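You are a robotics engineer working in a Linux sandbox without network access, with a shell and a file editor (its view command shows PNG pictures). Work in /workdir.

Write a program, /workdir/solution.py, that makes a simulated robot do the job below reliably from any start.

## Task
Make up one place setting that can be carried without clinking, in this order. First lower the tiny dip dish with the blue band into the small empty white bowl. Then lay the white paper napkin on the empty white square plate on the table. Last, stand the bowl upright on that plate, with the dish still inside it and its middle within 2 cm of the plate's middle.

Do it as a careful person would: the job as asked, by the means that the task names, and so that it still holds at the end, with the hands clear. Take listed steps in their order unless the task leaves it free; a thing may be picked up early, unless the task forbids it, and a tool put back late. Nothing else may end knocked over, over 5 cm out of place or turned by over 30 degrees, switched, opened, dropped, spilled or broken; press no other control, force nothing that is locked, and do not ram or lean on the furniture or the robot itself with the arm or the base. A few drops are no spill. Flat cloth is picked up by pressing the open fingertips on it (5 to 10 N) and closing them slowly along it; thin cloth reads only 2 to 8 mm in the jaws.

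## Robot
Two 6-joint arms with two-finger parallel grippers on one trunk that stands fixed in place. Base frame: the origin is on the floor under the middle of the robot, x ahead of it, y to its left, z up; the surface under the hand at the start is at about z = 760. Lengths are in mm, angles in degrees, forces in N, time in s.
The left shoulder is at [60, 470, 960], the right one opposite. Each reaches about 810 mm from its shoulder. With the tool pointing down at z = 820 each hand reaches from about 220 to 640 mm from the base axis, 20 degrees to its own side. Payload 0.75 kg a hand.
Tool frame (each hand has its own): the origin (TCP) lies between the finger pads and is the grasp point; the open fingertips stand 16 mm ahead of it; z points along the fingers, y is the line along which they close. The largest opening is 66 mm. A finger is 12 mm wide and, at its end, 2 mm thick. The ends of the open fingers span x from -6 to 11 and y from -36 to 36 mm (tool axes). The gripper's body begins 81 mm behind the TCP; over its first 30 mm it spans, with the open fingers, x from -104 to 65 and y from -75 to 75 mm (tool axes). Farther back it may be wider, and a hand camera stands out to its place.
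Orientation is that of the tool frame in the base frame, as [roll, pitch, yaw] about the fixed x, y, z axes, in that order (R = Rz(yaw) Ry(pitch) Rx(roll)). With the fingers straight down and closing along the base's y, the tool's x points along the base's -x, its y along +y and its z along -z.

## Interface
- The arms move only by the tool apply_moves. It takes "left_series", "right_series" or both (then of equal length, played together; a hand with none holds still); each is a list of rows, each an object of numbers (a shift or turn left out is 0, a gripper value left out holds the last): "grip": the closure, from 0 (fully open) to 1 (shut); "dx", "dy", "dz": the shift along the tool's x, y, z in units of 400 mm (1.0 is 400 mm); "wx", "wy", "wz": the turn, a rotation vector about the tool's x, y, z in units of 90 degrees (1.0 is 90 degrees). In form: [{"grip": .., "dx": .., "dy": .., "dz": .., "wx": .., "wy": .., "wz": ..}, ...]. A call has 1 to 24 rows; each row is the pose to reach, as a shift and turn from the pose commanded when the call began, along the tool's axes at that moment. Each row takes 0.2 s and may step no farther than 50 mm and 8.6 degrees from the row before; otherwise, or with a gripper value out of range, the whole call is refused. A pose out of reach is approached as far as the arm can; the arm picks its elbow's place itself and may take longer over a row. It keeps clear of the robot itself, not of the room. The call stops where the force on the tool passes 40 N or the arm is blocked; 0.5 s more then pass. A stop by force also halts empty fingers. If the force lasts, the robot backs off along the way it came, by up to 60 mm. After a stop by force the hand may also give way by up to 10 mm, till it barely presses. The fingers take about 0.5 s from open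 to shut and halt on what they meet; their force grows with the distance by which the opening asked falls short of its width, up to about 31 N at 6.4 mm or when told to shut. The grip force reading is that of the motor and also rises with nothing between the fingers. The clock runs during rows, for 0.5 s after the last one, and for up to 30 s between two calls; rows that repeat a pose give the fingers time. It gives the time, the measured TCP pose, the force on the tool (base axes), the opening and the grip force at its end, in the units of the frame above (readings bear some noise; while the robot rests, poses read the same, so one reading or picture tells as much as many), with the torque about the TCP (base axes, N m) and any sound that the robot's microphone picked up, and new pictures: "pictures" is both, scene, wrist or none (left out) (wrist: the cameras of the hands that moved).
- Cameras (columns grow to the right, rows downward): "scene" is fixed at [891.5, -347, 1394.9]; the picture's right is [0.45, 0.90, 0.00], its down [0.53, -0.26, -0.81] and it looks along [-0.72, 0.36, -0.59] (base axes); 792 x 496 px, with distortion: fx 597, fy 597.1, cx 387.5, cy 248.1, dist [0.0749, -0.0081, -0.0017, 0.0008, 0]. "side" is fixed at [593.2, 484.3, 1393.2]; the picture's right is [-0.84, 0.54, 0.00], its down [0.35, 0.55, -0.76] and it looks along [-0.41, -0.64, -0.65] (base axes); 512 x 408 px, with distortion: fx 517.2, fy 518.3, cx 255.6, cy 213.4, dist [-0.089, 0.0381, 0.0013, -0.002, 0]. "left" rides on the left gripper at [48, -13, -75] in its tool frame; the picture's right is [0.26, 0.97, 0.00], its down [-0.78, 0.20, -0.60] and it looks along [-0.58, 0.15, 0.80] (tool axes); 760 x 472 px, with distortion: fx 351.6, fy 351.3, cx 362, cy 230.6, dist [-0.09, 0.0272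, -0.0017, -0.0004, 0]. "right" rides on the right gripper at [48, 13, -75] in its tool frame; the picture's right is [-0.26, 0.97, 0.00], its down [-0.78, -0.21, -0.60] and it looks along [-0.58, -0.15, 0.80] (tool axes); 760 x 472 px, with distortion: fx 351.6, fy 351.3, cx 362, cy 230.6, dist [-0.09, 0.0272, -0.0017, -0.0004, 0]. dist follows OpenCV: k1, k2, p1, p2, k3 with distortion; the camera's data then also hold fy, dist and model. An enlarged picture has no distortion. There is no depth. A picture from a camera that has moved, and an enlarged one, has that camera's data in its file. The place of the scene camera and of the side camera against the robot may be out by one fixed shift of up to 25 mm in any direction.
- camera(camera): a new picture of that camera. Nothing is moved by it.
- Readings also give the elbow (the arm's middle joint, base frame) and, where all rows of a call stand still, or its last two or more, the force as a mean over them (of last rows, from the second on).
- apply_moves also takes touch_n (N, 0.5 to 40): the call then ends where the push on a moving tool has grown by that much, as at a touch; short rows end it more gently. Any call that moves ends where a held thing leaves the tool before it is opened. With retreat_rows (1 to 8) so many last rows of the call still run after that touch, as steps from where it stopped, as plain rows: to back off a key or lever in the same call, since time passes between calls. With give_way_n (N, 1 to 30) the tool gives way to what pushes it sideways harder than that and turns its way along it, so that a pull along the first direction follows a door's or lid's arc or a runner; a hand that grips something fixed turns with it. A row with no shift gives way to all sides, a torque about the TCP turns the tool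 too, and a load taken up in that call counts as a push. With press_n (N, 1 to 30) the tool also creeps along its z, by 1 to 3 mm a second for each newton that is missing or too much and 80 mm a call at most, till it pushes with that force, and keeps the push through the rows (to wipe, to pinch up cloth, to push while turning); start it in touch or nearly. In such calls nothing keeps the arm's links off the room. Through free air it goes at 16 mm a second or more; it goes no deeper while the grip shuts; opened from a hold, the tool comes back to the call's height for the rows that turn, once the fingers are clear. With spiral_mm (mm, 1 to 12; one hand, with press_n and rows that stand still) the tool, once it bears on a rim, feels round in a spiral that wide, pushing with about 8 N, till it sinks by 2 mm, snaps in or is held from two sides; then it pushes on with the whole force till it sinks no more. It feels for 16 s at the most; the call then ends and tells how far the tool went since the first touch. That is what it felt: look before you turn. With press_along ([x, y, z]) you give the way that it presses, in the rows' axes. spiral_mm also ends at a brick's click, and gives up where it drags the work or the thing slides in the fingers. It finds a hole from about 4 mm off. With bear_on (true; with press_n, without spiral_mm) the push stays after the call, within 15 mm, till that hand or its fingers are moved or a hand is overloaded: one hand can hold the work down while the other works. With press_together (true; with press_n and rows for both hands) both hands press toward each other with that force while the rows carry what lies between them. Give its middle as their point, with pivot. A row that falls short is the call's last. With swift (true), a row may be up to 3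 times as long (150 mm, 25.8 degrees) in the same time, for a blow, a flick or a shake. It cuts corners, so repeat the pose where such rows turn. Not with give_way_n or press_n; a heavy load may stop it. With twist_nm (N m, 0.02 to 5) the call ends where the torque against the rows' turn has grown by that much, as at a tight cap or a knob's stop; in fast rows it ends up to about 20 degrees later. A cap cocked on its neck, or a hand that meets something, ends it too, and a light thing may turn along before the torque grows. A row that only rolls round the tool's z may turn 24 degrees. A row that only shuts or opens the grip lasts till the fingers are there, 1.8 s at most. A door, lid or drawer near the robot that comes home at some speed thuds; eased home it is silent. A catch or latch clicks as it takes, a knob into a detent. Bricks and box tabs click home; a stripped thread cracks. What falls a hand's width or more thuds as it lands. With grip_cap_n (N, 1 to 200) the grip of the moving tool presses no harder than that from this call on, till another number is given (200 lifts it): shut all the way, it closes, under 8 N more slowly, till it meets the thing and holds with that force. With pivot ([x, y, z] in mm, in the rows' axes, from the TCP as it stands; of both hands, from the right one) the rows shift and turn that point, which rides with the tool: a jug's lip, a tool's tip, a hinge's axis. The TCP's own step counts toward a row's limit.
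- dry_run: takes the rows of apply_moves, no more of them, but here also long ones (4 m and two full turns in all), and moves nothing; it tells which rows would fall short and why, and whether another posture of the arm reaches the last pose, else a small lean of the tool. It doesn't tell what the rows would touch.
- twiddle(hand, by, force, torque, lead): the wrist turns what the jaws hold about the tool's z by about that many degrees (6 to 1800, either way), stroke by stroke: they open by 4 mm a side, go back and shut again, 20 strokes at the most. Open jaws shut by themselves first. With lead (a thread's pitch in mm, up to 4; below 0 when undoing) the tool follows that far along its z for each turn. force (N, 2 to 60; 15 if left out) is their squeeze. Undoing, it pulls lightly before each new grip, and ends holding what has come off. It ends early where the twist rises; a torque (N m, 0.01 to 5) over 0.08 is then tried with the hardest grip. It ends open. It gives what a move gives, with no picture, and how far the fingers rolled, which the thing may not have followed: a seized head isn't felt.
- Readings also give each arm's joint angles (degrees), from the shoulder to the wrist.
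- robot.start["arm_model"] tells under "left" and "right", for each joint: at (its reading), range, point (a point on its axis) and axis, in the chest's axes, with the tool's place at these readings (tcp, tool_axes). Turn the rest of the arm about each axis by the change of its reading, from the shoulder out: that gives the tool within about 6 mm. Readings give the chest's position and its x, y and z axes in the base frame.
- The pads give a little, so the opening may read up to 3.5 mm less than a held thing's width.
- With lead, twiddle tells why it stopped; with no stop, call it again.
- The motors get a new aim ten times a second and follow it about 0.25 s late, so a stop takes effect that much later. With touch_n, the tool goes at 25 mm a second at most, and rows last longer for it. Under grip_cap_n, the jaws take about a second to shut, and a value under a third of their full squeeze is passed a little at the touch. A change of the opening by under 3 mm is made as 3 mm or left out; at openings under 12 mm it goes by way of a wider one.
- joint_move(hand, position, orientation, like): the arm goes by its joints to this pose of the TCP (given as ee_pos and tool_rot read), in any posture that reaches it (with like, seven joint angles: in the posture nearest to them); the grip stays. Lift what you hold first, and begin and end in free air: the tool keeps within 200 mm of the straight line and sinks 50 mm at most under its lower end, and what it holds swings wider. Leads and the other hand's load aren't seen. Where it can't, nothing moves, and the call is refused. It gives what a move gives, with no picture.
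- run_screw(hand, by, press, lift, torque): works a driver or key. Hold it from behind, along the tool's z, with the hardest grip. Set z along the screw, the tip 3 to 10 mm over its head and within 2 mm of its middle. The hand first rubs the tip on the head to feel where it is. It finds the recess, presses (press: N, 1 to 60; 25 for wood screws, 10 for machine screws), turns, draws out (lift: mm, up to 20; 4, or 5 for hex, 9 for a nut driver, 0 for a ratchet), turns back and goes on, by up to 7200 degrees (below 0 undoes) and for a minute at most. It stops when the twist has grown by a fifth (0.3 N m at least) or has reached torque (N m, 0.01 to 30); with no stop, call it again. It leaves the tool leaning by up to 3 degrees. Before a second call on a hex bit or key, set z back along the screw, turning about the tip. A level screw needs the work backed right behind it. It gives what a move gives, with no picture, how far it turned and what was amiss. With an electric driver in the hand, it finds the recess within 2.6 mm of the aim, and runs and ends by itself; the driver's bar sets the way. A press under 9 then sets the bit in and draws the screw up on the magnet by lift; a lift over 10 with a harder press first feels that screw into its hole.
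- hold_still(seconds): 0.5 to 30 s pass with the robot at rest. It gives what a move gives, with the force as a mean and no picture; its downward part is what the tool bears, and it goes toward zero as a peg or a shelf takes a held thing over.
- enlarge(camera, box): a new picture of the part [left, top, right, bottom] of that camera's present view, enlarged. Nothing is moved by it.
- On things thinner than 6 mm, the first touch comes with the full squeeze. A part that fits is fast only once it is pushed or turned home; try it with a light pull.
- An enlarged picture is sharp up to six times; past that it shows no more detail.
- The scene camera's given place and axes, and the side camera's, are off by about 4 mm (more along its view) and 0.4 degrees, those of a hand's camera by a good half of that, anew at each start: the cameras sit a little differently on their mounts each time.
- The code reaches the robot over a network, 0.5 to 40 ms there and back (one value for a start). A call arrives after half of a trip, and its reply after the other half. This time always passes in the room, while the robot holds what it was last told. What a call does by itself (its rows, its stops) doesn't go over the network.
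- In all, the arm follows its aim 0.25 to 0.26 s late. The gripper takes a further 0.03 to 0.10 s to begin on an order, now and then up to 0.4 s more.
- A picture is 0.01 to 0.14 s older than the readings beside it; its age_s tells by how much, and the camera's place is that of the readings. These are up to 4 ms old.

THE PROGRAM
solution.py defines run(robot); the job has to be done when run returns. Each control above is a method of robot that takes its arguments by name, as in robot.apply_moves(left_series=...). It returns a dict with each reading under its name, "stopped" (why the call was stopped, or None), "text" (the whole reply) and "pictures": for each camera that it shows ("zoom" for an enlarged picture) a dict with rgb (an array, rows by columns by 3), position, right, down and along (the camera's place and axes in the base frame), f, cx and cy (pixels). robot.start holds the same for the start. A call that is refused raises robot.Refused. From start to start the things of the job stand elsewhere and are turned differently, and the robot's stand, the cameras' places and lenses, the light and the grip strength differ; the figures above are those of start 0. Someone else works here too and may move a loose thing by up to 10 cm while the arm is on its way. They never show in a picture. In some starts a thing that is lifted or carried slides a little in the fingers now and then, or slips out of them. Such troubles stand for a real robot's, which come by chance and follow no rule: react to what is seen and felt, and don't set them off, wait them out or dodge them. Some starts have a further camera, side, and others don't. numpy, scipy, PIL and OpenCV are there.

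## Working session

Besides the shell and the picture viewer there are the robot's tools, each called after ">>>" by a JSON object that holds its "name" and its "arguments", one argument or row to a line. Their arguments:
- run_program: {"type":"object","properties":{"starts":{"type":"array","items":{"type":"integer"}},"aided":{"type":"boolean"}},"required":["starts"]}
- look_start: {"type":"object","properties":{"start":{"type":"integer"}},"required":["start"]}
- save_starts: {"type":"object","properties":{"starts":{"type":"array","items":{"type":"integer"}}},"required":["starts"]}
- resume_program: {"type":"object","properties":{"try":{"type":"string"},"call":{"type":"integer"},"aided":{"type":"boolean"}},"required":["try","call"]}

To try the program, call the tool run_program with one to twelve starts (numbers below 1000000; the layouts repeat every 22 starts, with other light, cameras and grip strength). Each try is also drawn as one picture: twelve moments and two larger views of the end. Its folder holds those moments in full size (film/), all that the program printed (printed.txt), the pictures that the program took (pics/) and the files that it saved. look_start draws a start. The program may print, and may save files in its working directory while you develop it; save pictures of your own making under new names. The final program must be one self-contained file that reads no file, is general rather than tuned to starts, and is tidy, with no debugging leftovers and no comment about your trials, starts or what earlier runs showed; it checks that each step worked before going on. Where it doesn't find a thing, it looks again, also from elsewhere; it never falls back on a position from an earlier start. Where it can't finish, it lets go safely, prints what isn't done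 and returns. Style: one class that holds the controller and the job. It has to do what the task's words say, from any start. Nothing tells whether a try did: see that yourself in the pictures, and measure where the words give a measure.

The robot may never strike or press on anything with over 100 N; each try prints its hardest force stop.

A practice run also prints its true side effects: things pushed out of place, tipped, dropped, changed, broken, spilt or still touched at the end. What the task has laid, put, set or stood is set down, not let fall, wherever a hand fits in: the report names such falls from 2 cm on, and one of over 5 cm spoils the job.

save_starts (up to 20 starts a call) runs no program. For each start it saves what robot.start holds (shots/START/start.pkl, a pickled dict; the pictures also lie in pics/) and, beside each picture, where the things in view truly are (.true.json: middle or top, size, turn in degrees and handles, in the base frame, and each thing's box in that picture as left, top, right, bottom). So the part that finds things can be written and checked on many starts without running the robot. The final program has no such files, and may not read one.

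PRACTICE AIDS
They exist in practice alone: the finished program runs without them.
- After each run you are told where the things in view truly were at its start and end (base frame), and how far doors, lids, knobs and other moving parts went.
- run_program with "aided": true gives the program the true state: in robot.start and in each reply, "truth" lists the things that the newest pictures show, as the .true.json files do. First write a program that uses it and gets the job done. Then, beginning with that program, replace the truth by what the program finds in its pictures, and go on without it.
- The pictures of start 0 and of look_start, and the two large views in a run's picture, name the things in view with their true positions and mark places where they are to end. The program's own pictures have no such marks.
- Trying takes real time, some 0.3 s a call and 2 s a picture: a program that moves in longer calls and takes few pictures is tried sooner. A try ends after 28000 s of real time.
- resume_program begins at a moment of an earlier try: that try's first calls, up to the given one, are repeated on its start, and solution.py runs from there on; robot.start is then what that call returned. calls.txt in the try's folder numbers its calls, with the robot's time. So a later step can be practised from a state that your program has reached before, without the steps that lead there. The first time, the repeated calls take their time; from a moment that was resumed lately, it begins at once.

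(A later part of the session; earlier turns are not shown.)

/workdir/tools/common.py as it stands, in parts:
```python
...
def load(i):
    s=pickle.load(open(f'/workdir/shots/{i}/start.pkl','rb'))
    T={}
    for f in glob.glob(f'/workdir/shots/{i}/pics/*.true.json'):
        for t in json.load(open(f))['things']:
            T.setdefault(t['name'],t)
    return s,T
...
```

```bash
cd /workdir && cat src/arm.py && cat src/dev.py && cat tools/mk tools/ed.py tools/sm
```

```text
SHOULDER = {"left": np.array([60.0, 470.0, 960.0]), "right": np.array([60.0, -470.0, 960.0])}
# The way along the tool's y in which its camera sees best.
CAMERA_SIDE = {"left": 1.0, "right": -1.0}
FULL_OPENING = 66.0
FINGERTIP = 16.0
WRIST_TO_TCP = 200.0
WRIST_REACH = 585.0
ROW_KEYS = ("dx", "dy", "dz", "wx", "wy", "wz")
# Degrees by which each joint sags and by which friction holds it back; the shoulder's grow with the wrist's reach.
SAG = np.array([0.0, 0.0, 0.0, -0.3, 0.08, -0.08, 0.0])
FRICTION = np.array([0.15, 0.3, 0.0, 0.3, 0.16, 0.3, 0.15])
SAG_PER_MM = np.array([0, -0.003, 0, 0, 0, 0, 0])
FRICTION_PER_MM = np.array([0, 0.0019, 0, 0, 0, 0, 0])
# Degrees by which a held thing bends each joint, for each mm that the joint lowers the tool in a degree.
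GIVE = {"dish": 0.015, "bowl": 0.04, "napkin": 0.0}


def swing(start, end):
    """The smallest rotation that takes one unit vector to another."""
    axis = np.cross(start, end)
    return turn(unit(axis) * np.degrees(np.arctan2(np.linalg.norm(axis), start @ end)))


def twist(start, end):
    """Shift and turn from one pose to another, in base axes."""
    return np.r_[end[0] - start[0], turn_vector(end[1] @ start[1].T)]


def moved(pose, change):
    return pose[0] + change[:3], turn(change[3:]) @ pose[1]


def tool_axes(hand, heading, tilt):
    """Fingers down, closing along a heading and pointing that way by tilt."""
    z = heading * np.sin(np.radians(tilt)) - UP * np.cos(np.radians(tilt))
    y = CAMERA_SIDE[hand] * unit(heading - z * (heading @ z))
    return np.c_[np.cross(y, z), y, z]


def unrolled(hand, position, z):
    """Tool axes with the fingers along z and the wrist's last joint in the middle of its range."""
    x = -unit(level(position - SHOULDER[hand]))
    return swing(-UP, z) @ np.c_[x, np.cross(-UP, x), -UP]


def path(hand, start, end, step):
    """Poses along a straight line; the wrist rolls the way that keeps it within its range."""
    first, last = (turn_vector(unrolled(hand, p, axes[:, 2]).T @ axes)[2] for p, axes in (start, end))
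    change = twist(start, end)
    count = int(max(np.linalg.norm(change[:3]) / step,
                    max(np.linalg.norm(change[3:]), abs(last - first)) / min(7.5, 1 + step / 4))) + 1
    poses = []
    for share in np.arange(1, count + 1) / count:
        position = start[0] + change[:3] * share
        z = unit(start[1][:, 2] * (1 - share) + end[1][:, 2] * share)
        poses.append((position, unrolled(hand, position, z) @ turn(UP * (first + (last - first) * share))))
    return poses


def kinematics(model, joints):
    """The tool's pose at joint angles, and its shift and turn for a degree of each joint."""
    frame, shift, lines = np.eye(3), np.zeros(3), []
    for axis, point, change in zip(np.array(model["axis"]), np.array(model["point"]), joints - model["at"]):
        lines.append((frame @ axis, frame @ point + shift))
        spin = turn(axis * change)
        frame, shift = frame @ spin, shift + frame @ (point - spin @ point)
    tcp = frame @ model["tcp"] + shift
    slopes = np.array([np.r_[np.radians(np.cross(axis, tcp - point)), axis] for axis, point in lines]).T
    return (tcp, frame), slopes


def joints_after(model, joints, change):
    """The joint angles at which the tool is shifted and turned by a small change."""
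    goal = moved(kinematics(model, joints)[0], change)
    for _ in range(3):
        pose, slopes = kinematics(model, joints)
        joints = joints + np.linalg.solve(slopes.T @ slopes + 1e-3 * np.eye(len(joints)), slopes.T @ twist(pose, goal))
    return joints


def within_reach(hand, position, axes):
    """The position, drawn towards the shoulder as far as the arm's length demands."""
    wrist = position - axes[:, 2] * WRIST_TO_TCP - SHOULDER[hand]
    excess = np.linalg.norm(wrist[:2]) - np.sqrt(max(WRIST_REACH ** 2 - wrist[2] ** 2, 0))
    return position - unit(level(wrist)) * max(excess, 0)


import pickle, time, functools
np.set_printoptions(precision=1,suppress=True,linewidth=220)
NM={'dish':'dip dish','bowl':'small bowl','plate':'plate at the table edge','napkin':'paper napkin'}
LOG=open('log.txt','w'); MOV=open('mov.txt','w')
def log(*a): print(*a,file=LOG,flush=True)
class Spy:
    def __init__(s,robot):
        s.r=robot; s.start=robot.start; s.Refused=robot.Refused; s.truth={}; s.upd(robot.start); s.n=0; s.t=0
    def upd(s,rep):
        for t in rep.get('truth') or []: s.truth[t['name']]=t
    def __getattr__(s,name):
        def call(**kw):
            rep=getattr(s.r,name)(**kw); s.upd(rep); s.n+=1; s.t=rep.get('t',s.t)
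            if rep.get('stopped') and 'as much as was asked' not in rep['stopped']: log('   STOP',s.n,rep['stopped'][:150])
            for l in rep['text'].split('\n'):
                if 'sound' in l or 'heard' in l or 'microphone' in l: log('   SOUND',s.n,l[:120])
            return rep
        return call
    def tr(s,k):
        t=s.truth.get(NM[k])
        if not t: return ''
        if k=='napkin': return f"T:{np.array(t['centre']).astype(int)} top {t.get('top_z')} open {t.get('lies_open')}"
        return f"T:{k} {np.array(t['centre']).astype(int)} tilt {t.get('tilt')}"
COUNT=[0]; CUR=[None]
def keep(cam,tag,*things):
    COUNT[0]+=1; name='%02d_%s'%(COUNT[0],tag); s=CUR[0]
    im=cam['rgb'][:,:,::-1].copy()
    for f in things:
        for p,h,u in zip(f['pixels'],f['hits'],usable(cam,f['pixels'])):
            if u: cv2.circle(im,(int(p[0]*8),int(p[1]*8)),10,(0,int(255*h),int(255*(1-h))),-1,cv2.LINE_AA,3)
    cv2.imwrite(name+'.jpg',im)
    c={k:v for k,v in cam.items() if k not in('smooth','gx','gy','edges','free','rgb','blue')}
    pickle.dump(dict(cam=c,png=cv2.imencode('.jpg',cam['rgb'],[1,97])[1],free=np.packbits(cam['free']),truth=dict(s.robot.truth),things=[{k:v for k,v in t.items() if k!='cam'} for t in things],pose=s.pose(),opening=s.opening(),hand=s.hand,place=dict(s.place)),open(name+'.pkl','wb'))
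    return name
FITS=[]
_fit=fit
def fit(cam,*a,**k):
    f=_fit(cam,*a,**k); FITS.append((cam,f)); return f
def flush():
    groups={}
    for cam,f in FITS: groups.setdefault((id(cam['rgb']),f['kind']),[]).append((cam,f))
    FITS.clear()
    for (_,kind),g in groups.items():
        cam,f=max(g,key=lambda cf:cf[1].get('b',cf[1]['score'])); s=CUR[0]
        name=keep(cam,cam.get('name','h')+'_'+kind,f)
        log(f"   {name} b{f.get('b',0):.2f} s{f['score']:.2f} v{f['shown']:.2f}",f['middle'],'lean %.1f'%lean_of(f['axes']),s.robot.tr(kind))
_belief=belief
def belief(cam,f,e):
    f['b']=_belief(cam,f,e); return f['b']
_paper=paper_on
def paper_on(cam,plate):
    r=_paper(cam,plate); log('   paper',r[0]-plate['middle'],'size %.2f'%r[1],CUR[0].robot.tr('napkin'),CUR[0].robot.tr('plate')); return r
class Dev(PlaceSetting):
    def picture(s,name=None):
        flush(); cam=PlaceSetting.picture(s,name); cam['name']=name or s.hand[0]; return cam
    def setback(s,what,*lost):
        flush(); log('!!!! SETBACK',what[:110],lost); return PlaceSetting.setback(s,what,*lost)
    def follow(s,goals,**k):
        q0=s.joints(); PlaceSetting.follow(s,goals,**k); e=twist((goals[-1][0],goals[-1][1]),s.pose())
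        print(s.robot.n,s.hand[0],s.held and s.held['kind'],k.get('step',35),int(k.get('free',True)),int(s.anchored[s.hand]),'D%d'%apart(s.pose()[0],SHOULDER[s.hand]),'dq2 %.1f'%(s.joints()-q0)[1],'err %.1f %.1f %.1f'%(e[:3]@unit(level(s.pose()[0]-SHOULDER[s.hand])),e[:3]@np.cross(UP,unit(level(s.pose()[0]-SHOULDER[s.hand]))),e[2]),'ms %.2f %.2f'%(s.more_sag[s.hand][1],s.more_friction[s.hand][1]),file=MOV,flush=True)
    def play(s,*a,**k):
        flush(); return PlaceSetting.play(s,*a,**k)
def traced(name):
    inner=getattr(PlaceSetting,name)
    def call(s,*a,**k):
        flush(); arg=' '.join(x if isinstance(x,str) else x['kind'] if isinstance(x,dict) else '' for x in a)
        if name in('nest_dish','lay_napkin','stand_bowl','recover','set_aside','take','take_napkin','lower_dish','lower_bowl','spread','survey','release'): log(f'[{s.robot.n} t{s.robot.t:.0f}] {s.hand} {name} {arg}')
        r=inner(s,*a,**k)
        if name in('touch_down','rim_in_fingers') and r is not None: log('   ',name,np.array(r,float),'w',s.opening())
        if name=='look_at_held': log('    held',s.held['middle'],100*s.held['upright'],'gf',s.readings[s.hand+'_gripper_force'])
        if name=='has_moved' and r: flush(); log('    MOVED',arg,s.place[a[0]])
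        if name=='take_napkin': log('    napkin w',s.opening())
        if name=='survey': flush(); log('   ',s.place)
        return r
    setattr(Dev,name,call)
for n in('nest_dish','lay_napkin','stand_bowl','recover','set_aside','take','take_napkin','lower_dish','lower_bowl','spread','survey','release','touch_down','rim_in_fingers','look_at_held','has_moved'): traced(n)
def run(robot):
    s=CUR[0]=Dev(Spy(robot)); t=time.time()
    s.run(); flush(); log('END',s.done,s.robot.t,'real %.0f'%(time.time()-t))
    if 'plate' in s.place:
        cam=robot.start['pictures']['scene']; p=s.place['plate']; u,v=project(cam,p)[0]; w=150*cam['f']/np.linalg.norm(cam['position']-p); H,W=cam['rgb'].shape[:2]
        cv2.imwrite('end.jpg',s.robot.enlarge(camera='scene',box=[int(max(0,u-w)),int(max(0,v-w*.7)),int(min(W-1,u+w)),int(min(H-1,v+w*.6))])['pictures']['zoom']['rgb'][:,:,::-1])
        log('FINAL',*[s.robot.tr(k) for k in NM])
    s.use('left'); s.travel(np.array([250,330,1150.]),tool_axes('left',np.array([0,-1.,0]),0),66); s.move(np.array([250,330,1200.]),tool_axes('left',np.array([1.,0,0]),75))
#!/bin/bash
cd /workdir
if [ "$1" = final ]; then cat src/vision.py src/arm.py src/job.py > solution.py; else cat src/vision.py src/arm.py src/job.py src/dev.py > solution.py; fi
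python3 -m py_compile solution.py && (python3 -m pyflakes solution.py 2>/dev/null; true)
V='/workdir/src/vision.py'; J='/workdir/src/job.py'; A='/workdir/src/arm.py'; D='/workdir/src/dev.py'
def sub(f,a,b):
    s=open(f).read(); assert s.count(a)==1,(a,s.count(a)); open(f,'w').write(s.replace(a,b))
#!/usr/bin/env python3
"""one-line-per-event summary of dev logs"""
import sys,re,glob
for d in sorted(sum([glob.glob(a) for a in sys.argv[1:]],[])):
    out=[]; last=''
    try: L=open(d+'/log.txt').read().split('\n')
    except OSError: print(d,'no log'); continue
    for i,l in enumerate(L):
        l=re.sub(r'\s+',' ',l).strip().replace('[ ','[')
        m=re.match(r'\[(\d+) t\d+\] (\w)\w+ (\w+) ?(.*)',l)
        if m:
            n=m.group(3)
            if n in('take','take_napkin','level_dish','set_aside','survey'): out.append('%s:%s%s@%s'%(m.group(2),n.replace('take_napkin','take'),' '+m.group(4)[:1] if n.startswith('take') else '',m.group(1)))
        elif 'SETBACK' in l: out.append('!!'+l[13:70].replace('stopped in row','row'))
        elif 'SOUND' in l or 'MOVED' in l: out.append(l[:50] if 'SOUND' in l else 'MOVED')
        elif l.startswith('rim_in'): out.append('d%s'%re.findall(r'[\d.]+',l)[1].split('.')[0])
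        elif l.startswith('touch_down'): out.append('td%.0f'%float(l.split()[1]))
        elif l.startswith('paper'): m=re.match(r'paper \[(\S+) (\S+) .*size (\S+)',l); out.append('paper(%s,%s,%s)'%m.groups())
        elif re.match(r'\d+_[lr]_dish',l) and i and re.search(r'_[lr]_bowl b0\.[4-9]',L[i-1]) and re.search(r' s0\.[5-9]',l): out.append('tilt'+re.search(r'lean (\d+)',l).group(1)+'/'+(re.search(r'tilt (\d+)',l) or ['','?'])[1])
        elif l.startswith('END'): out.append(l.replace('True','T').replace('False','F'))
        elif l.startswith('FINAL') and 'T:' in l: out.append(l.replace('T:','').replace('FINAL',''))
    print(d[5:],' '.join(out))
```

```bash
cd /workdir && cat src/vision.py
```

```text
import cv2
import numpy as np
from scipy.spatial.transform import Rotation

TABLE = 760.0
UP = np.array([0.0, 0.0, 1.0])

# Height of each thing's rim over its foot, and its largest radius.
HEIGHT = {"dish": 30.0, "bowl": 57.0, "plate": 20.0, "napkin": 1.5}
RADIUS = {"dish": 42.5, "bowl": 54.0, "plate": 106.0, "napkin": 68.0}
# The inner and the outer circle that show as a rim's edges: radius, and depth under the rim's top.
RINGS = {"dish": ((40.6, 0.0), (42.4, 1.2)), "bowl": ((51.7, 0.0), (53.9, 0.6))}
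NAPKIN_HALF = 48.5
PLATE_DEPTH = 10.5


def turn(vector):
    """Rotation matrix of a rotation vector in degrees."""
    return Rotation.from_rotvec(vector, degrees=True).as_matrix()


def turn_vector(matrix):
    return Rotation.from_matrix(matrix).as_rotvec(degrees=True)


def unit(vector):
    return vector / (np.linalg.norm(vector, axis=-1, keepdims=True) + 1e-12)


def level(vector):
    return np.array([vector[0], vector[1], 0.0])


def apart(a, b):
    return float(np.linalg.norm(level(a - b)))


def lean_of(axes):
    """How far a thing's upright is from the vertical, in degrees."""
    return float(np.degrees(np.arccos(np.clip(axes[2, 2], -1, 1))))


def project(cam, points):
    """Pixels of points in the base frame; far outside for those not ahead."""
    rel = np.atleast_2d(points) - cam["position"]
    depth = np.maximum(rel @ cam["along"], 1e-3)
    x, y = rel @ cam["right"] / depth, rel @ cam["down"] / depth
    k1, k2, p1, p2 = cam.get("dist", np.zeros(5))[:4]
    r2 = np.minimum(x * x + y * y, 2.0)
    gain = 1 + k1 * r2 + k2 * r2 * r2
    u = x * gain + 2 * p1 * x * y + p2 * (r2 + 2 * x * x)
    v = y * gain + 2 * p2 * x * y + p1 * (r2 + 2 * y * y)
    pixels = np.c_[cam["f"] * u + cam["cx"], cam.get("fy", cam["f"]) * v + cam["cy"]]
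    return np.clip(pixels, -2e4, 2e4)


def rays(cam, pixels):
    """Directions in the base frame of the sight lines through pixels."""
    matrix = np.array([[cam["f"], 0, cam["cx"]], [0, cam.get("fy", cam["f"]), cam["cy"]], [0, 0, 1]])
    flat = cv2.undistortPoints(np.asarray(pixels, float).reshape(-1, 1, 2), matrix,
                               np.asarray(cam.get("dist", np.zeros(5)), float))[:, 0]
    return cam["along"] + flat[:, :1] * cam["right"] + flat[:, 1:] * cam["down"]


def onto_level(cam, pixels, z):
    way = rays(cam, pixels)
    return cam["position"] + way * ((z - cam["position"][2]) / np.minimum(way[:, 2:], -1e-3))


def sample(image, pixels):
    pixels = pixels.astype(np.float32)
    return cv2.remap(image, pixels[..., 0], pixels[..., 1], cv2.INTER_LINEAR, borderMode=cv2.BORDER_REPLICATE)


def prepare(cam):
    """Adds to a picture its gradients, its noise level and masks of the usable and of the deep blue pixels."""
    cam = dict(cam)
    image = cv2.GaussianBlur(cam["rgb"].astype(np.float32), (0, 0), 0.9)
    cam["smooth"] = image
    cam["gx"] = cv2.Scharr(image, -1, 1, 0) / 32
    cam["gy"] = cv2.Scharr(image, -1, 0, 1) / 32
    cam["floor"] = 0.8 + 1.8 * float(np.median(np.hypot(cam["gx"].mean(2), cam["gy"].mean(2))))
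    cam["white"] = float(np.percentile(image.mean(2), 90))
    blue = tint(image)
    cam["blue"] = cv2.dilate((blue > np.median(blue) + 0.11).astype(np.float32), np.ones((3, 3), np.uint8), iterations=2)
    free = np.zeros(image.shape[:2], np.uint8)
    free[3:-3, 3:-3] = 1
    cam["free"] = free
    return cam


def hide(cam, solids):
    """The picture without what lies behind convex sets of points."""
    cam = {key: value for key, value in cam.items() if key != "edges"}
    cam["free"] = cam["free"].copy()
    for solid in solids:
        cv2.fillConvexPoly(cam["free"], cv2.convexHull(project(cam, solid).astype(np.int32)), 0)
    return cam


def turned(cam, spin, about):
    """The picture as taken by a camera that is turned about a point."""
    cam = {key: spin @ value if key in ("right", "down", "along") else value for key, value in cam.items()}
    return dict(cam, position=about + spin @ (cam["position"] - about))


def usable(cam, pixels):
    rows, cols = cam["free"].shape
    u, v = np.round(pixels).astype(int).T
    return cam["free"][np.clip(v, 0, rows - 1), np.clip(u, 0, cols - 1)] > 0


def outline(kind, count):
    """Rings of points on a thing's edges about its rim's middle, and their outward normals."""
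    angle = (np.arange(count) + 0.5) * 2 * np.pi / count
    out = np.c_[np.cos(angle), np.sin(angle), np.zeros(count)]
    if kind in RINGS:
        return [out * radius - UP * depth for radius, depth in RINGS[kind]], out
    if kind == "plate":
        waves = np.cos(np.outer(angle, [4, 8, 12, 16])) @ [-0.051, 0.012, -0.0044, 0.002]
        points = out * (98.7 * (1 + waves))[:, None]
        return [points], unit(np.cross(np.roll(points, -1, 0) - np.roll(points, 1, 0), UP))
    side = np.round(angle / (np.pi / 2)) * np.pi / 2
    normals = np.c_[np.cos(side), np.sin(side), np.zeros(count)]
    return [NAPKIN_HALF * (normals + np.cross(UP, normals) * ((angle - side) / (np.pi / 4))[:, None])], normals


def edge_points(cam):
    """Sharp edges of a picture: pixels, unit normals and weights."""
    if "edges" not in cam:
        gx, gy = cam["gx"], cam["gy"]
        xx, yy, xy = (gx * gx).mean(2), (gy * gy).mean(2), (gx * gy).mean(2)
        size = np.sqrt(xx + yy)
        broad = np.hypot(cv2.GaussianBlur(gx.mean(2), (0, 0), 3), cv2.GaussianBlur(gy.mean(2), (0, 0), 3))
        sharp = size - broad
        v, u = np.nonzero((sharp > 0.5 * cam["floor"]) & (cam["free"] > 0))
        angle = 0.5 * np.arctan2(2 * xy[v, u], xx[v, u] - yy[v, u])
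        pixels, normals = np.c_[u, v].astype(float), np.c_[np.cos(angle), np.sin(angle)]
        ahead, behind = (size[tuple(np.round(pixels + sign * normals).astype(int).T[::-1])] for sign in (1, -1))
        keep = (size[v, u] >= ahead) & (size[v, u] >= behind)
        strength = sharp[v, u][keep] ** 2
        cam["edges"] = pixels[keep], normals[keep], strength / (strength + cam["floor"] ** 2)
    return cam["edges"]


def candidates(cam, kind, guess, reach, scales, most=5):
    """Likely rim middles and turns within reach of a guess, by votes of the edges seen from above."""
    cell = 2.0
    blur = {"dish": 1.0, "bowl": 1.1, "plate": 1.5, "napkin": 1.7}[kind]
    pad = int(RADIUS[kind] * max(scales) / cell) + 3
    half = int(reach / cell) + pad
    pixels, normals, weights = edge_points(cam)
    here = onto_level(cam, pixels, guess[2])
    step = (onto_level(cam, pixels + normals[:, ::-1] * [-1, 1], guess[2]) - here)[:, :2] / cell
    index = np.round((here[:, :2] - guess[:2]) / cell).astype(int) + half
    length = np.linalg.norm(step, axis=1)
    keep = ((index >= 0) & (index <= 2 * half)).all(1) & (length < 4)
    if kind == "bowl":
        keep &= cam["blue"][tuple(pixels.astype(int).T[::-1])] == 0
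    angle = 2 * np.arctan2(step[keep, 0], -step[keep, 1])
    field = np.zeros((2 * half + 1, 2 * half + 1, 2), np.float32)
    np.add.at(field, (index[keep, 1], index[keep, 0]),
              np.c_[np.cos(angle), np.sin(angle)] * (weights * length)[keep, None])
    field = cv2.GaussianBlur(field, (0, 0), blur) * blur * 2.5
    field /= np.maximum(1.0, np.linalg.norm(field, axis=2, keepdims=True))
    rings, outward = outline(kind, 120)
    points = np.mean(rings, axis=0)
    best = np.full((2 * (half - pad) + 1,) * 2, -1.0, np.float32)
    choice = np.zeros(best.shape + (2,))
    for scale in scales:
        for yaw in (0,) if kind in RINGS else range(0, 90, 6):
            spin = turn(UP * yaw)
            at = np.round(points @ spin.T * scale / cell).astype(int) + pad
            angle = 2 * (np.arctan2(outward[:, 1], outward[:, 0]) + np.radians(yaw))
            template = np.zeros((2 * pad + 1, 2 * pad + 1, 2), np.float32)
            np.add.at(template, (at[:, 1], at[:, 0]), np.c_[np.cos(angle), np.sin(angle)] / len(points))
            votes = cv2.matchTemplate(field, template, cv2.TM_CCORR)
            choice[votes > best] = scale, yaw
            best = np.maximum(best, votes)
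    found = []
    for _ in range(most):
        row, col = np.unravel_index(np.argmax(best), best.shape)
        if best[row, col] < 0.08:
            break
        scale, yaw = choice[row, col]
        middle = guess + cell * np.array([col - half + pad, row - half + pad, 0])
        found.append((cam["position"] + (middle - cam["position"]) / scale, turn(UP * yaw)))
        cv2.circle(best, (int(col), int(row)), 5, -1.0, -1)
    return found


def edge_offsets(cam, kind, pixels, normals, span):
    """For each place on an outline, how far along its normal the best edge lies, and how clear that is.

    pixels holds one row of places for each ring; the rings of a rim are looked for together.
    """
    steps = np.linspace(-2 * span - 1, 2 * span + 1, 41)
    line = (pixels[:, :, None] + normals[:, None] * steps[:, None]).reshape(-1, len(steps), 2)
    gx, gy = (sample(cam[key], line).reshape(*pixels.shape[:2], len(steps), 3) for key in ("gx", "gy"))
    nx, ny = normals[:, :1, None], normals[:, 1:, None]
    across, along = gx * nx + gy * ny, gy * nx - gx * ny
    strength = np.sqrt((across ** 2).mean(3)) - 2 * np.sqrt((along ** 2).mean(3))
    if kind == "dish":
        # Into the blue band red falls most, and out of it red gains most or all colours fall.
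        strength[0] = np.minimum(strength[0], np.maximum(across[0, ..., 2], 0) - across[0, ..., 0])
        strength[1] *= np.where(across[1, ..., 0] > across[1, ..., 2], 0.7, 0.1)
    if kind == "bowl":
        # The rim's top is lighter than the wall inside it, and mostly than what lies outside.
        strength[0] *= across[0].mean(2) > 0
        strength[1] *= np.where(across[1].mean(2) < 0, 1.0, 0.4)
        strength *= 1 - sample(cam["blue"], line).reshape(strength.shape)
    if kind == "plate":
        # An edge that is lighter outside is more often that of a gleam on the rim.
        strength[0] *= np.where(across[0].mean(2) < 0, 1.0, 0.35)
    strength = np.maximum(strength, 0)
    total = (strength / (strength + 2 * cam["floor"])).sum(0)
    peak = np.zeros(total.shape, bool)
    peak[:, 1:-1] = (total[:, 1:-1] >= total[:, :-2]) & (total[:, 1:-1] > total[:, 2:])
    merit = peak * total * np.exp(-0.5 * (steps / span) ** 2)
    each, pick = np.arange(len(merit)), np.clip(merit.argmax(1), 1, len(steps) - 2)
    low, top, high = (total[each, pick + k] for k in (-1, 0, 1))
    shift = np.clip(0.5 * (high - low) / np.maximum(2 * top - low - high, 1e-6), -0.5, 0.5)
    power = (strength[:, each, pick] ** 2).sum(0)
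    return steps[pick] + shift * (steps[1] - steps[0]), (merit.max(1) > 0) * power / (power + cam["floor"] ** 2)


def fit(cam, kind, middle, axes, slack, tilt_slack, span=3.0, spin_slack=20.0):
    """Fits a thing's outline to a picture. The slacks (mm, degrees) bound the trust in the guess."""
    rings, outward = outline(kind, 96)
    points, tangents = rings[0], np.cross(UP, outward)
    per_mm = cam["f"] / np.linalg.norm(middle - cam["position"])
    rough = max(0.7, per_mm * (2.5 if kind == "napkin" else 0.4))
    trust = 1 / np.r_[np.broadcast_to(slack, 3), np.broadcast_to(tilt_slack, 2), 1e-3 if kind in RINGS else spin_slack]

    def frame(state):
        return axes @ turn([state[3], state[4], 0]) @ turn(UP * state[5])

    def seen_at(state, local=points):
        return project(cam, middle + axes @ state[:3] + local @ frame(state).T)

    state = np.zeros(6)
    for width in np.maximum(span * per_mm * np.array([1, 1, 0.7, 0.5, 0.35, 0.25, 0.2, 0.2]), 1.3 * rough):
        pixels = seen_at(state)
        normals = unit(seen_at(state, points + tangents) - pixels)[:, ::-1] * [-1, 1]
        normals *= np.sign(((seen_at(state, points + outward) - pixels) * normals).sum(1))[:, None]
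        shown = usable(cam, pixels)
        offsets, clear = edge_offsets(cam, kind, np.array([seen_at(state, ring) for ring in rings]), normals, width)
        slopes = np.stack([((seen_at(state + 0.1 * e) - pixels) * normals).sum(1) / 0.1 for e in np.eye(6)], 1)
        change = np.zeros(6)
        for _ in range(3):
            miss = offsets - slopes @ change
            weight = shown * clear / (1 + (miss / (0.6 * width)) ** 2) / (3 * rough) ** 2
            normal = slopes.T @ (slopes * weight[:, None]) + np.diag(trust ** 2)
            change = np.linalg.solve(normal, slopes.T @ (weight * offsets) - trust ** 2 * state)
        state = state + change
    hits = shown * clear * np.exp(-0.5 * ((offsets - slopes @ change) / rough) ** 2)
    return {"kind": kind, "middle": middle + axes @ state[:3], "axes": frame(state), "shown": shown.mean(),
            "score": hits.sum() / max(shown.sum(), 0.45 * len(shown)), "pixels": pixels, "hits": hits}


def tint(colours):
    """How much bluer than red colours are."""
    return (colours[..., 2] - colours[..., 0]) / (colours[..., 2] + colours[..., 0] + 20)


def blueness(cam, thing):
    """How much bluer the outer edge of a round thing is than its inside, in its bluer third."""
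    angle = np.linspace(0, 2 * np.pi, 48, endpoint=False)
    out = np.c_[np.cos(angle), np.sin(angle), 0 * angle] @ thing["axes"].T
    radius = RADIUS[thing["kind"]]
    pixels = np.stack([project(cam, thing["middle"] + out * (radius + d)) for d in (-12, -2, -1, 0, 1, 2.5)], 1)
    blue = tint(sample(cam["smooth"], pixels))
    gain = (blue[:, 1:].max(1) - blue[:, 0])[usable(cam, pixels[:, 2])]
    return float(np.percentile(gain, 80)) if len(gain) else 0.0


def finger_solids(position, axes, opening):
    """Convex point sets, a little oversize, that hold the two fingers."""
    # Sections of a finger: place along the tool's z, extent along its x, and thickness.
    sections = np.array([[-70, -30, 26, 60], [-42, -24, 22, 30], [-20, -17, 15, 15], [17.5, -8, 7.5, 4]])
    sections = np.array([np.interp(np.linspace(0, 3, 13), range(4), column) for column in sections.T]).T
    return [np.array([[x, sign * (opening / 2 + y), z] for z, back, front, thick in sections
                      for x in (back, 0, front) for y in (-1.5, thick)]) @ axes.T + position for sign in (1, -1)]


def vessel_solid(vessel):
    """A convex point set, a little oversize, that holds a dish or a bowl."""
    out = outline(vessel["kind"], 24)[1] * (RADIUS[vessel["kind"]] + 3)
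    depth = UP * HEIGHT[vessel["kind"]]
    points = np.vstack([out + UP * 2, 0.85 * out - 0.6 * depth, 0.55 * out - depth])
    return vessel["middle"] + points @ vessel["axes"].T


def inside(cam, thing, low, high):
    """Colours of a thing's face between two shares of its outline, and the share of sharp edges there."""
    ring = outline(thing["kind"], 40)[0][-1]
    depth = 0.4 * HEIGHT[thing["kind"]] * (thing["kind"] == "plate")
    points = np.vstack([ring * share - UP * depth for share in np.linspace(low, high, 6)])
    pixels = project(cam, thing["middle"] + points @ thing["axes"].T)
    pixels = pixels[usable(cam, pixels)][None]
    if pixels.shape[1] < 10:
        return np.zeros((1, 3)), 1.0
    slope = np.hypot(sample(cam["gx"], pixels).mean(2), sample(cam["gy"], pixels).mean(2))
    return sample(cam["smooth"], pixels)[0], float((slope > 2.5 * cam["floor"]).mean())


def belief(cam, thing, empty=True):
    """How well a fitted outline and what lies inside it agree with the looks of its kind, from 0 to 1."""
    colours, busy = inside(cam, thing, 0.15, 0.75)
    grey = colours.mean(1)
    merit = thing["score"] * min(1.0, np.median(grey) / (0.65 * cam["white"])) ** 2
    if empty:
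        merit *= (1 - busy) ** 2
    if thing["kind"] == "dish":
        merit *= np.clip(blueness(cam, thing) / 0.06, 0.3, 1)
    if thing["kind"] == "plate" and empty:
        merit *= np.clip(2 - np.ptp(np.percentile(tint(colours), [10, 90])) / 0.035, 0.3, 1)
    if thing["kind"] == "napkin":
        weakest_side = np.roll(thing["hits"], 12).reshape(4, -1).mean(1).min()
        shading = np.ptp(np.percentile(grey, [10, 90])) / (np.median(grey) + 10)
        merit *= min(1.0, 0.5 + 1.5 * weakest_side) * np.clip(1.6 - shading / 0.25, 0.3, 1)
    return float(merit)


def spot(cam, kind, guess, reach, rise, tilt_slack, empty=False):
    """The things of a kind that a picture may show within reach of a guess and within rise of its height.

    The likeliest comes first.
    """
    height = cam["position"][2] - guess[2]
    count = 1 + int(2 * rise / (0.035 * height))
    scales = height / (height + rise * (2 * np.arange(count) + 1 - count) / count)
    things = [fit(cam, kind, middle, axes, (20, 20, 0.7 * rise), tilt_slack)
              for middle, axes in candidates(cam, kind, guess, reach, scales)]
    things = [dict(thing, belief=belief(cam, thing, empty)) for thing in things
              if abs(thing["middle"][2] - guess[2]) < 1.6 * rise]
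    return sorted(things, key=lambda thing: -thing["belief"])


def glimpse(cam, kind, guess, axes, reach):
    """A bowl or a plate near a guess, where a held thing hides the most of it; None if too little of it shows."""
    guesses = [guess] + [middle for middle, _ in candidates(cam, kind, guess, reach, (0.97, 1.03), 2)]
    thing = max((fit(cam, kind, middle, axes, (8, 8, 3), 1.0, spin_slack=1.5) for middle in guesses),
                key=lambda thing: thing["score"])
    return thing if thing["hits"].mean() > max(0.5 * thing["shown"], 0.07 if kind == "plate" else 0.1) else None


def dish_inside(cam, bowl):
    """The dish that a picture shows in a bowl, or None."""
    leans = [turn(UP * way) @ [lean, 0, 0] for lean, step in ((0, 360), (14, 60), (30, 40)) for way in range(0, 360, step)]
    dishes = [fit(cam, "dish", bowl["middle"] - UP * 13, turn(lean) @ bowl["axes"], 5, 10, span=4) for lean in leans]
    # A circle looks alike in two poses; the more level one is meant.
    dish = max(dishes, key=lambda thing: thing["score"] - lean_of(thing["axes"]) / 400)
    inside_bowl = apart(dish["middle"], bowl["middle"]) < 20
    return dish if inside_bowl and dish["score"] > 0.45 and blueness(cam, dish) > 0.04 else None


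def paper_on(cam, plate):
    """The middle of what is warmer in colour than the plate's glaze, and its size as a share of the napkin's."""
    cell = 2.0
    grid = np.stack(np.meshgrid(*[np.arange(-110, 111, cell)] * 2, [0.0]), -1).reshape(-1, 3)
    ring = outline("plate", 360)[0][0]
    share = np.linalg.norm(grid, axis=1) / np.linalg.norm(ring, axis=1)[
        np.degrees(np.arctan2(grid[:, 1], grid[:, 0])).astype(int)]
    points = plate["middle"] + (grid - np.outer(np.clip(2 - 2 * share, 0, 1), UP * PLATE_DEPTH)) @ plate["axes"].T
    pixels = project(cam, points)
    blue = tint(sample(cv2.GaussianBlur(cam["smooth"], (0, 0), 1.5), pixels[None])[0])
    face = usable(cam, pixels) & (share < 0.94)
    glaze = np.percentile(blue[face & (share > 0.8)], 60)
    side = int(np.sqrt(len(grid)))
    paper = (face & (blue < glaze - 0.025)).reshape(side, side).astype(np.uint8)
    count, labels = cv2.connectedComponents(cv2.morphologyEx(paper, cv2.MORPH_OPEN, np.ones((5, 5), np.uint8)))
    if count < 2:
        return plate["middle"], 0.0
    patch = labels.ravel() == 1 + np.argmax(np.bincount(labels.ravel())[1:])
    return points[patch].mean(0), patch.sum() * (cell / 2 / NAPKIN_HALF) ** 2
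```

```bash
cd /workdir && sed -n 308,440p src/job.py
```

```text
                return True
        return False

    def look_at_held(self, least_depth=0.0):
        """Measures how the dish or the bowl sits in the fingers. Returns the picture without it."""
        cam, (position, axes), kind = self.picture(), self.pose(), self.held["kind"]
        side, radius = CAMERA_SIDE[self.hand], RADIUS[kind] - 1.5
        square = axes @ turn([side * WALL, 0, 0]) @ np.diag([1.0, -1.0, -1.0])
        before = swing(square[:, 2], axes @ self.held["upright"]) @ square
        guesses = [(self.held_place(), before)] + [
            (position + axes @ [x, 0, z] - side * radius * frame[:, 1], frame)
            for frame in (square, before) for x in (-6, 6) for z in (-9, -4, 1, 6, 11)]
        thing = max((fit(cam, kind, *guess, (8, 2, 6), (3, 8), span=4) for guess in guesses),
                    key=lambda thing: thing["score"] - np.linalg.norm(thing["middle"] - self.held_place()) / 100)
        if thing["score"] < 0.4 or self.opening() < 0.8:
            raise self.setback(f"the {kind} does not show in the fingers")
        self.held.update(middle=axes.T @ (thing["middle"] - position), upright=axes.T @ thing["axes"][:, 2],
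                         depth=self.rim_in_fingers(thing)[1])
        if self.held["depth"] < least_depth:
            raise self.setback(f"the {kind} hangs by too little of its rim")
        return hide(cam, [vessel_solid(thing)])

    def rim_in_fingers(self, vessel):
        """How far a rim lies to one side of the middle between the fingers, and how deep behind their tips."""
        position, axes = self.pose()
        rim = (vessel["middle"] + np.mean(outline(vessel["kind"], 360)[0], 0) @ vessel["axes"].T - position) @ axes
        nearest = rim[np.argmin(np.linalg.norm(rim[:, :2], axis=1))]
        return np.linalg.norm(nearest[:2]), FINGERTIP - nearest[2]

    # ---- Choosing hands and places

    def distance(self, hand, kind):
        return apart(self.place[kind], SHOULDER[hand])

    def strain(self, hand, thing, goal):
        """By how much taking a thing to another would overstretch an arm."""
        return max(self.distance(hand, thing) - TAKE_REACH, self.distance(hand, goal) - PUT_REACH)

    def heading_at(self, point):
        """The way that the hand faces at a point.

        Where the arm has length to spare that is straight ahead, which keeps the hand's back off the things beside it.
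        """
        outwards = unit(level(point - SHOULDER[self.hand]))
        spare = np.clip((PUT_REACH - apart(point, SHOULDER[self.hand])) / 2, 0, 55)
        return turn(UP * np.clip(-np.degrees(np.arctan2(outwards[1], outwards[0])), -spare, spare)) @ outwards

    def tilt_to_reach(self, point):
        """How far the fingers have to point outwards for the arm to reach a point on the table."""
        excess = apart(point, SHOULDER[self.hand]) - (WRIST_REACH - 12)
        return float(np.degrees(np.arcsin(np.clip(excess / WRIST_TO_TCP, 0, 0.7))))

    def pinch_tilt(self, kind, middle):
        """The fingers lean as the wall does, and more where the arm's length asks for it."""
        return max(WALL, self.tilt_to_reach(middle - unit(level(middle - SHOULDER[self.hand])) * RADIUS[kind]))

    def crowding(self, position, axes, opening, *but):
        """How far the hand at a pose would reach into the things, with a margin round them."""
        body = np.array([[x, y, -81] for x in (-104, -50, 0, 65) for y in (-75, 0, 75)]) @ axes.T + position
        points = np.vstack([body, *finger_solids(position, axes, opening)])
        return max([0.0] + [np.minimum(RADIUS[kind] + 5 - np.linalg.norm((points - place)[:, :2], axis=1),
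                                       place[2] + 4 - points[:, 2]).max()
                            for kind, place in self.place.items() if kind not in but])

    def free_spot(self, kind, near, hands):
        """A place for a thing on the clear part of the table between the others, in easy reach of the hands."""
        known = self.stood + list(self.place.values())
        clear = cv2.convexHull(np.array(known, np.float32)[:, :2].copy())
        but = (kind, "dish") if kind == "bowl" and self.done[0] else (kind,)

        def cost(point):
            outside = -cv2.pointPolygonTest(clear, tuple(map(float, point[:2])), True)
            stretch = max(apart(point, SHOULDER[hand]) for hand in hands) - (PUT_REACH - 25)
            overlap = max(RADIUS[kind] + RADIUS[other] + (45 if other == "bowl" else 25) - apart(point, place)
                          for other, place in self.place.items() if other not in but)
            return apart(point, near) + 10 * max(outside, 0) + 8 * max(stretch, 0) + 15 * max(overlap, 0)

        offsets = np.arange(-220, 221, 10)
        return min((np.array([near[0] + x, near[1] + y, TABLE + HEIGHT[kind]]) for x in offsets for y in offsets), key=cost)

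    def hand_for(self, thing, goal):
        """Takes up the hand that reaches both. Where none does, moves the bowl nearer and returns False."""
        best = min(SHOULDER, key=lambda hand: self.strain(hand, thing, goal))
        if self.strain(best, thing, goal) > 0 and "bowl" in (thing, goal):
            other = goal if thing == "bowl" else thing
            partner = min(SHOULDER, key=lambda hand: self.distance(hand, other))
            if self.distance(partner, "bowl") > (TAKE_REACH if thing == "bowl" else PUT_REACH):
                self.use(min(SHOULDER, key=lambda hand: self.distance(hand, "bowl")))
                self.take(self.find("bowl"))
                self.set_aside({self.hand, partner})
                return False
            best = partner
        self.use(best)
        return True

    # ---- Handling the dish and the bowl

    def pinch_pose(self, vessel, dish):
        """The pose for a pinch on a rim, on a side with room for the fingers, and its depth."""
        kind, middle = vessel["kind"], vessel["middle"]
        upright, options = swing(UP, vessel["axes"][:, 2]), []
        for aside in (0, 20, -20, 40, -40, 65, -65, 90):
            heading = turn(UP * CAMERA_SIDE[self.hand] * aside) @ self.heading_at(middle)
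            axes = upright @ tool_axes(self.hand, heading, self.pinch_tilt(kind, middle))
            rim = middle - upright @ heading * (RADIUS[kind] - 2.0)
            depth, but = PINCH_DEPTH[kind], ("dish", kind, "napkin")
            cost = abs(aside) / 10 + 3 * apart(rim, within_reach(self.hand, rim, axes))
            cost += 3 * self.crowding(rim, axes, PINCH_OPENING[kind], *but)
            if kind == "dish":
                cost += 30 * any(heading @ side > np.cos(np.radians(12)) for side in self.thick_sides)
            if dish:
                free = rim[2] - (dish["middle"] - swing(UP, dish["axes"][:, 2]) @ heading * RADIUS["dish"])[2] - 1
                depth = float(np.clip(free, 11, depth))
                cost += 2 * max(0, PINCH_DEPTH[kind] - free)
            options.append((cost, rim - axes[:, 2] * (FINGERTIP - depth), axes, depth))
        return min(options, key=lambda option: option[0])[1:]

    def straddle(self, vessel):
        """Brings the open fingers down astride a rim. Returns the vessel as it is seen from there."""
        kind = vessel["kind"]
        dish = dish_inside(vessel["cam"], vessel) if kind == "bowl" else None
        position, axes, depth = self.pinch_pose(vessel, dish)
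        for _ in range(6):
            self.move(position - axes[:, 2] * (depth + 17), axes, opening=PINCH_OPENING[kind], step=15)
            closer = self.sight(kind, 100)
            if closer is None:
                raise self.setback(f"the {kind} is gone from under the fingers")
            shift, vessel = closer["middle"] - vessel["middle"], closer
            position = position + shift
            if np.linalg.norm(level(shift)) > 25:
                position, axes, depth = self.pinch_pose(vessel, None if dish is None else dish_inside(vessel["cam"], vessel))
            if np.linalg.norm(level(shift)) > 8:
                continue
```

```bash
cd /workdir && ls runs | tail -30; tools/sm 'runs/029*'; cat tools/ov2.py; cat tools/napstat.py
```

```text
025_start10
025_start11
025_start12
025_start13
025_start15
025_start6
025_start7
025_start9
026_start0
026_start1
026_start10
026_start11
026_start12
026_start13
026_start14
026_start3
027_start12
028_start12
029_start1
029_start12
029_start14
029_start16
029_start18
029_start19
029_start20
029_start21
029_start6
029_start7
030_start14
031_start6
029_start1 r:survey@0 l:take b@8 d12 d16 l:set_aside@16 td8 r:take d@29 d12 d5 d5 d5 d5 tilt1/2 r:take n@62 td-7 td2 paper(17.,-19.1,0.25) r:take n@88 td0 td0 paper(-10.6,24.4,0.83) tilt4/2 r:take b@116 d12 d16 d15 td-1 tilt3/3 END [T, T, T] 224.3 real 574  dish [397 -198 795] tilt 3 bowl [396 -199 797] tilt 0 plate [395 -198 770] tilt 0 [369 -191 776] top 806.0 open 0.77
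029_start12 r:survey@0 l:take d@12 d14 d11 d13 d12 d12 tilt13/13 r:take n@42 td-4 td-2 paper(4.,21.5,0.76) tilt13/13 l:take b@71 d8 d10 d13 td6 tilt7/7 END [T, T, T] 163.2 real 349  dish [422 -55 796] tilt 7 bowl [419 -55 797] tilt 0 plate [420 -54 770] tilt 0 [426 -36 771] top 792.0 open 0.96
029_start14 r:survey@0 r:take d@12 d12 d9 d9 d9 d9 tilt1/0 r:take n@41 td-7 td0 paper(10.,1.3,0.80) tilt1/0 r:take b@69 d13 d14 d14 td0 tilt16/18 END [T, T, T] 141.8 real 332  dish [398 -220 797] tilt 18 bowl [398 -215 797] tilt 0 plate [400 -215 770] tilt 0 [404 -215 771] top 791.0 open 0.97
029_start16 r:survey@0 l:take d@12 d13 d12 d12 d11 d11 tilt0/0 r:take n@44 td-5 td3 paper(-18.5,5.4,0.82) tilt1/0 r:take b@72 d11 d15 d15 td4 tilt0/0 END [T, T, T] 143.4 real 333  dish [383 -113 795] tilt 0 bowl [383 -113 797] tilt 0 plate [380 -116 770] tilt 0 [356 -110 772] top 803.0 open 0.9
029_start18 r:survey@0 l:take d@12 d11 d10 d10 d9 d10 tilt13/13 r:take n@42 td1 td1 paper(9.6,12.5,0.76) tilt13/13 r:take b@70 d12 d17 d22 td5 tilt17/18 END [T, T, T] 151.0 real 340  dish [329 -180 797] tilt 18 bowl [324 -179 797] tilt 0 plate [316 -177 770] tilt 0 [323 -172 771] top 790.0 open 0.9
029_start19 r:survey@0 l:take d@12 d14 d12 d12 d12 d11 tilt15/17 r:take n@42 td-2 td5 paper(-3.4,18.,0.83) tilt16/17 r:take b@70 d15 d12 d12 td7 tilt0/0 END [T, T, T] 149.0 real 338  dish [330 -187 795] tilt 0 bowl [330 -187 797] tilt 0 plate [336 -192 770] tilt 0 [327 -182 772] top 797.0 open 0.9
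029_start20 r:survey@0 r:take d@12 d13 !!the dish does not show in the fingers () r:set_aside@20 !!row 7 (right hand): the held thing left the to r:take d@30 d14 d11 !!row 7 (right hand): the held thing left the to l:take d@52 d12 d13 d13 d12 d14 tilt3/2 r:take n@82 td-1 td-4 paper(13.5,12.,0.78) tilt2/2 r:take b@109 d13 d15 !!the bowl does not show in the fingers () r:set_aside@120 td10 tilt2/0 r:take b@132 d15 d21 d22 td1 tilt2/0 END [T, T, T] 227.7 real 488  dish [324 -158 795] tilt 0 bowl [324 -158 797] tilt 0 plate [321 -159 770] tilt 0 [340 -149 771] top 784.0 open 0.99
029_start21 r:survey@0 l:take b@8 d12 d8 l:set_aside@16 td-2 r:take d@29 d13 d11 d10 d10 d11 tilt17/17 r:take n@59 td3 td-1 paper(12.,7.6,0.81) tilt17/17 r:take b@87 d12 d19 d14 td1 tilt1/0 END [T, T, T] 181.8 real 410  dish [318 -154 795] tilt 0 bowl [318 -154 797] tilt 0 plate [322 -158 770] tilt 0 [328 -153 771] top 791.0 open 0.9
029_start6 r:survey@0 l:take b@8 d12 d13 l:set_aside@16 td2 r:take d@29 d12 d11 d9 d9 d7 tilt3/0 r:take n@59 td7 !!the fingers shut on too little of the napkin () paper(38.8,75.,0.10) r:take n@77 td6 td-1 paper(21.1,9.3,0.73) tilt1/0 r:take b@105 d13 d12 d12 td-4 tilt16/17 END [T, T, T] 201.0 real 452  dish [336 -163 797] tilt 17 bowl [332 -161 797] tilt 0 plate [332 -162 770] tilt 0 [347 -149 774] top 789.0 open 0.85
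029_start7 r:survey@0 l:take b@8 d14 d16 l:set_aside@16 td2 r:take d@30 d13 !!the fingers stand too far apart on this side of the dish  r:take d@45 d10 !!the fingers stand too far apart on this side of the dish  r:take d@63 d11 !!the fingers stand too far apart on this side of the dish  r:take d@78 d11 d9 d11 d11 d10 tilt28/29 r:take n@109 td6 td3 paper(14.3,4.4,0.82) tilt29/29 r:take b@137 d15 d17 d19 td3 tilt29/29 END [T, T, T] 241.4 real 536  dish [319 -111 800] tilt 29 bowl [310 -113 797] tilt 0 plate [304 -111 770] tilt 0 [317 -108 771] top 784.0 open 0.93
import pickle,sys,numpy as np,cv2
sys.path.insert(0,'/workdir/tools'); from mont import mont
exec(open('/workdir/src/vision.py').read()); exec(open('/workdir/src/arm.py').read())
np.set_printoptions(precision=1,suppress=True,linewidth=200)
def loadcam(f):
    d=pickle.load(open(f,'rb'))
    if 'png' in d: d['cam']['rgb']=cv2.imdecode(d['png'],1)
    cam=prepare(d['cam']); cam['free']=np.unpackbits(d['free'])[:cam['free'].size].reshape(cam['free'].shape); return d,cam
def over(cam,f,z=3,m=15):
    lo=np.maximum(f['pixels'].min(0)-m,0).astype(int); hi=np.minimum(f['pixels'].max(0)+m,cam['rgb'].shape[1::-1]).astype(int)
    im=cv2.resize(cam['rgb'][lo[1]:hi[1],lo[0]:hi[0],::-1],None,fx=z,fy=z,interpolation=cv2.INTER_CUBIC)
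    for p,h,u in zip(f['pixels'],f['hits'],usable(cam,f['pixels'])):
        if u: cv2.circle(im,tuple(((p-lo+.5)*z*8).astype(int)),10,(0,int(255*h),int(255*(1-h))),-1,cv2.LINE_AA,3)
    return im
if __name__=='__main__':
    ims=[]
    for f in sys.argv[1:]:
        d,cam=loadcam(f); ims.append(over(cam,d['things'][0]))
    mont(ims,2,780)
import sys,glob,pickle,re,numpy as np
np.set_printoptions(precision=0,suppress=True,linewidth=200)
for d in sorted(sum([glob.glob(a) for a in sys.argv[1:]],[])):
    try: L=open(d+'/log.txt').read().split('\n')
    except OSError: continue
    for i,l in enumerate(L):
        if re.search(r'\] \w+ spread',l):
            names=[]
            for x in L[i+1:i+12]:
                m=re.match(r'\s*(\d+_\w+)',x)
                if m: names.append(m.group(1))
                if m and re.search(r'_[lr]_plate',m.group(1)): break
            ps=[pickle.load(open(d+'/'+n+'.pkl','rb')) for n in names]
            if len(ps)<3: continue
            h=ps[0]['pose'][1][:,1]*(1 if ps[0]['hand']=='left' else -1); h[2]=0; h/=np.linalg.norm(h); s=np.cross([0,0,1],h)
            out=[]; 
            for p in (ps[0],ps[-2],ps[-1]):
                t=p['truth']['paper napkin']; c=np.array(t['own_corners']); pl=np.array(p['truth']['plate at the table edge']['centre'])
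                if p is ps[0]: order=np.argsort(-c[:,2]); pl0=pl
                e=c[order]-pl; top=e[:2].mean(0); bot=e[2:].mean(0)
                out.append('held(%.0f,%.0f,%.0f) free(%.0f,%.0f,%.0f) o%.2f'%(top@h,top@s,top[2],bot@h,bot@s,bot[2],t['lies_open']))
            print(d[5:],'hd%.0f'%np.degrees(np.arctan2(h[1],h[0])),' | '.join(out),'top%.0f'%t['top_z'],'plate',(pl-pl0)@h//1)
```

```bash
cd /workdir && sed -n 288,312p src/job.py; ls runs/029_start1 | head -80
```

```text
    def mark(self, kind):
        """Notes where the fixed cameras show a thing, whose place the hand has just seen."""
        self.marks = {}
        for name in self.fixed:
            things = spot(self.picture(name), kind, self.standing(kind), 60, 30, 1.0)
            if things and things[0]["belief"] > 0.45:
                self.marks[name] = things[0]["middle"]

    def has_moved(self, kind):
        """Whether the fixed cameras show the marked thing elsewhere; its place then follows."""
        for name, middle in self.marks.items():
            cam = self.picture(name)
            things = spot(cam, kind, middle, 130, 8, 1.0)
            if things and things[0]["belief"] > 0.4:
                shift = level(onto_level(cam, project(cam, things[0]["middle"]), middle[2])[0] - middle)
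                if np.linalg.norm(shift) < 7:
                    return False
                self.place[kind] = self.place[kind] + shift
                self.marks = {other: place + shift for other, place in self.marks.items()}
                return True
        return False

    def look_at_held(self, least_depth=0.0):
        """Measures how the dish or the bowl sits in the fingers. Returns the picture without it."""
01_scene_bowl.jpg
01_scene_bowl.pkl
02_side_bowl.jpg
02_side_bowl.pkl
03_scene_dish.jpg
03_scene_dish.pkl
04_side_dish.jpg
04_side_dish.pkl
05_scene_napkin.jpg
05_scene_napkin.pkl
06_side_napkin.jpg
06_side_napkin.pkl
07_scene_plate.jpg
07_scene_plate.pkl
08_side_plate.jpg
08_side_plate.pkl
09_l_bowl.jpg
09_l_bowl.pkl
10_l_dish.jpg
10_l_dish.pkl
11_l_bowl.jpg
11_l_bowl.pkl
12_l_bowl.jpg
12_l_bowl.pkl
13_l_bowl.jpg
13_l_bowl.pkl
14_r_bowl.jpg
14_r_bowl.pkl
15_r_dish.jpg
15_r_dish.pkl
16_scene_bowl.jpg
16_scene_bowl.pkl
17_side_bowl.jpg
17_side_bowl.pkl
18_r_dish.jpg
18_r_dish.pkl
19_r_dish.jpg
19_r_dish.pkl
20_r_dish.jpg
20_r_dish.pkl
21_r_dish.jpg
21_r_dish.pkl
22_r_dish.jpg
22_r_dish.pkl
23_scene_bowl.jpg
23_scene_bowl.pkl
24_r_dish.jpg
24_r_dish.pkl
25_scene_bowl.jpg
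25_scene_bowl.pkl
26_r_dish.jpg
26_r_dish.pkl
27_r_bowl.jpg
27_r_bowl.pkl
28_r_dish.jpg
28_r_dish.pkl
29_r_bowl.jpg
29_r_bowl.pkl
30_l_bowl.jpg
30_l_bowl.pkl
31_l_dish.jpg
31_l_dish.pkl
32_r_plate.jpg
32_r_plate.pkl
33_scene_plate.jpg
33_scene_plate.pkl
34_side_plate.jpg
34_side_plate.pkl
35_r_napkin.jpg
35_r_napkin.pkl
36_r_napkin.jpg
36_r_napkin.pkl
37_scene_plate.jpg
37_scene_plate.pkl
38_scene_plate.jpg
38_scene_plate.pkl
39_scene_plate.jpg
39_scene_plate.pkl
40_r_plate.jpg
40_r_plate.pkl
```

```bash
cd /workdir && cat > tools/t_paper.py <<'E'
import glob,sys,re,pickle
exec(open('/workdir/tools/ov2.py').read().split("if __name__")[0])
items=[]
for d in sorted(glob.glob('runs/0[12]*')):
    try: L=open(d+'/log.txt').read().split('\n')
    except OSError: continue
    for f in sorted(glob.glob(d+'/*_[lr]_plate.pkl')):
        try: p=pickle.load(open(f,'rb'))
        except Exception as e: continue
        if 'png' not in p or 'truth' not in p: continue
        th=p['things'][0]
        if th.get('b',0)<0.45 or p['opening']<60: continue
        T=p['truth']
        if 'paper napkin' not in T or 'plate at the table edge' not in T: continue
        n=T['paper napkin']; pl=T['plate at the table edge']
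        b=T.get('small bowl')
        if b and np.linalg.norm(np.array(b['centre'][:2])-pl['centre'][:2])<80: continue
        off=np.linalg.norm(np.array(n['centre'][:2])-pl['centre'][:2])
        items.append((f,off,n.get('lies_open')))
pickle.dump(items,open('tools/paper_items.pkl','wb'))
print(len(items),sum(o<70 for _,o,_ in items))
E
python3 tools/t_paper.py
```

```text
107 64
```

View /workdir/runs/029_start1/40_r_plate.jpg

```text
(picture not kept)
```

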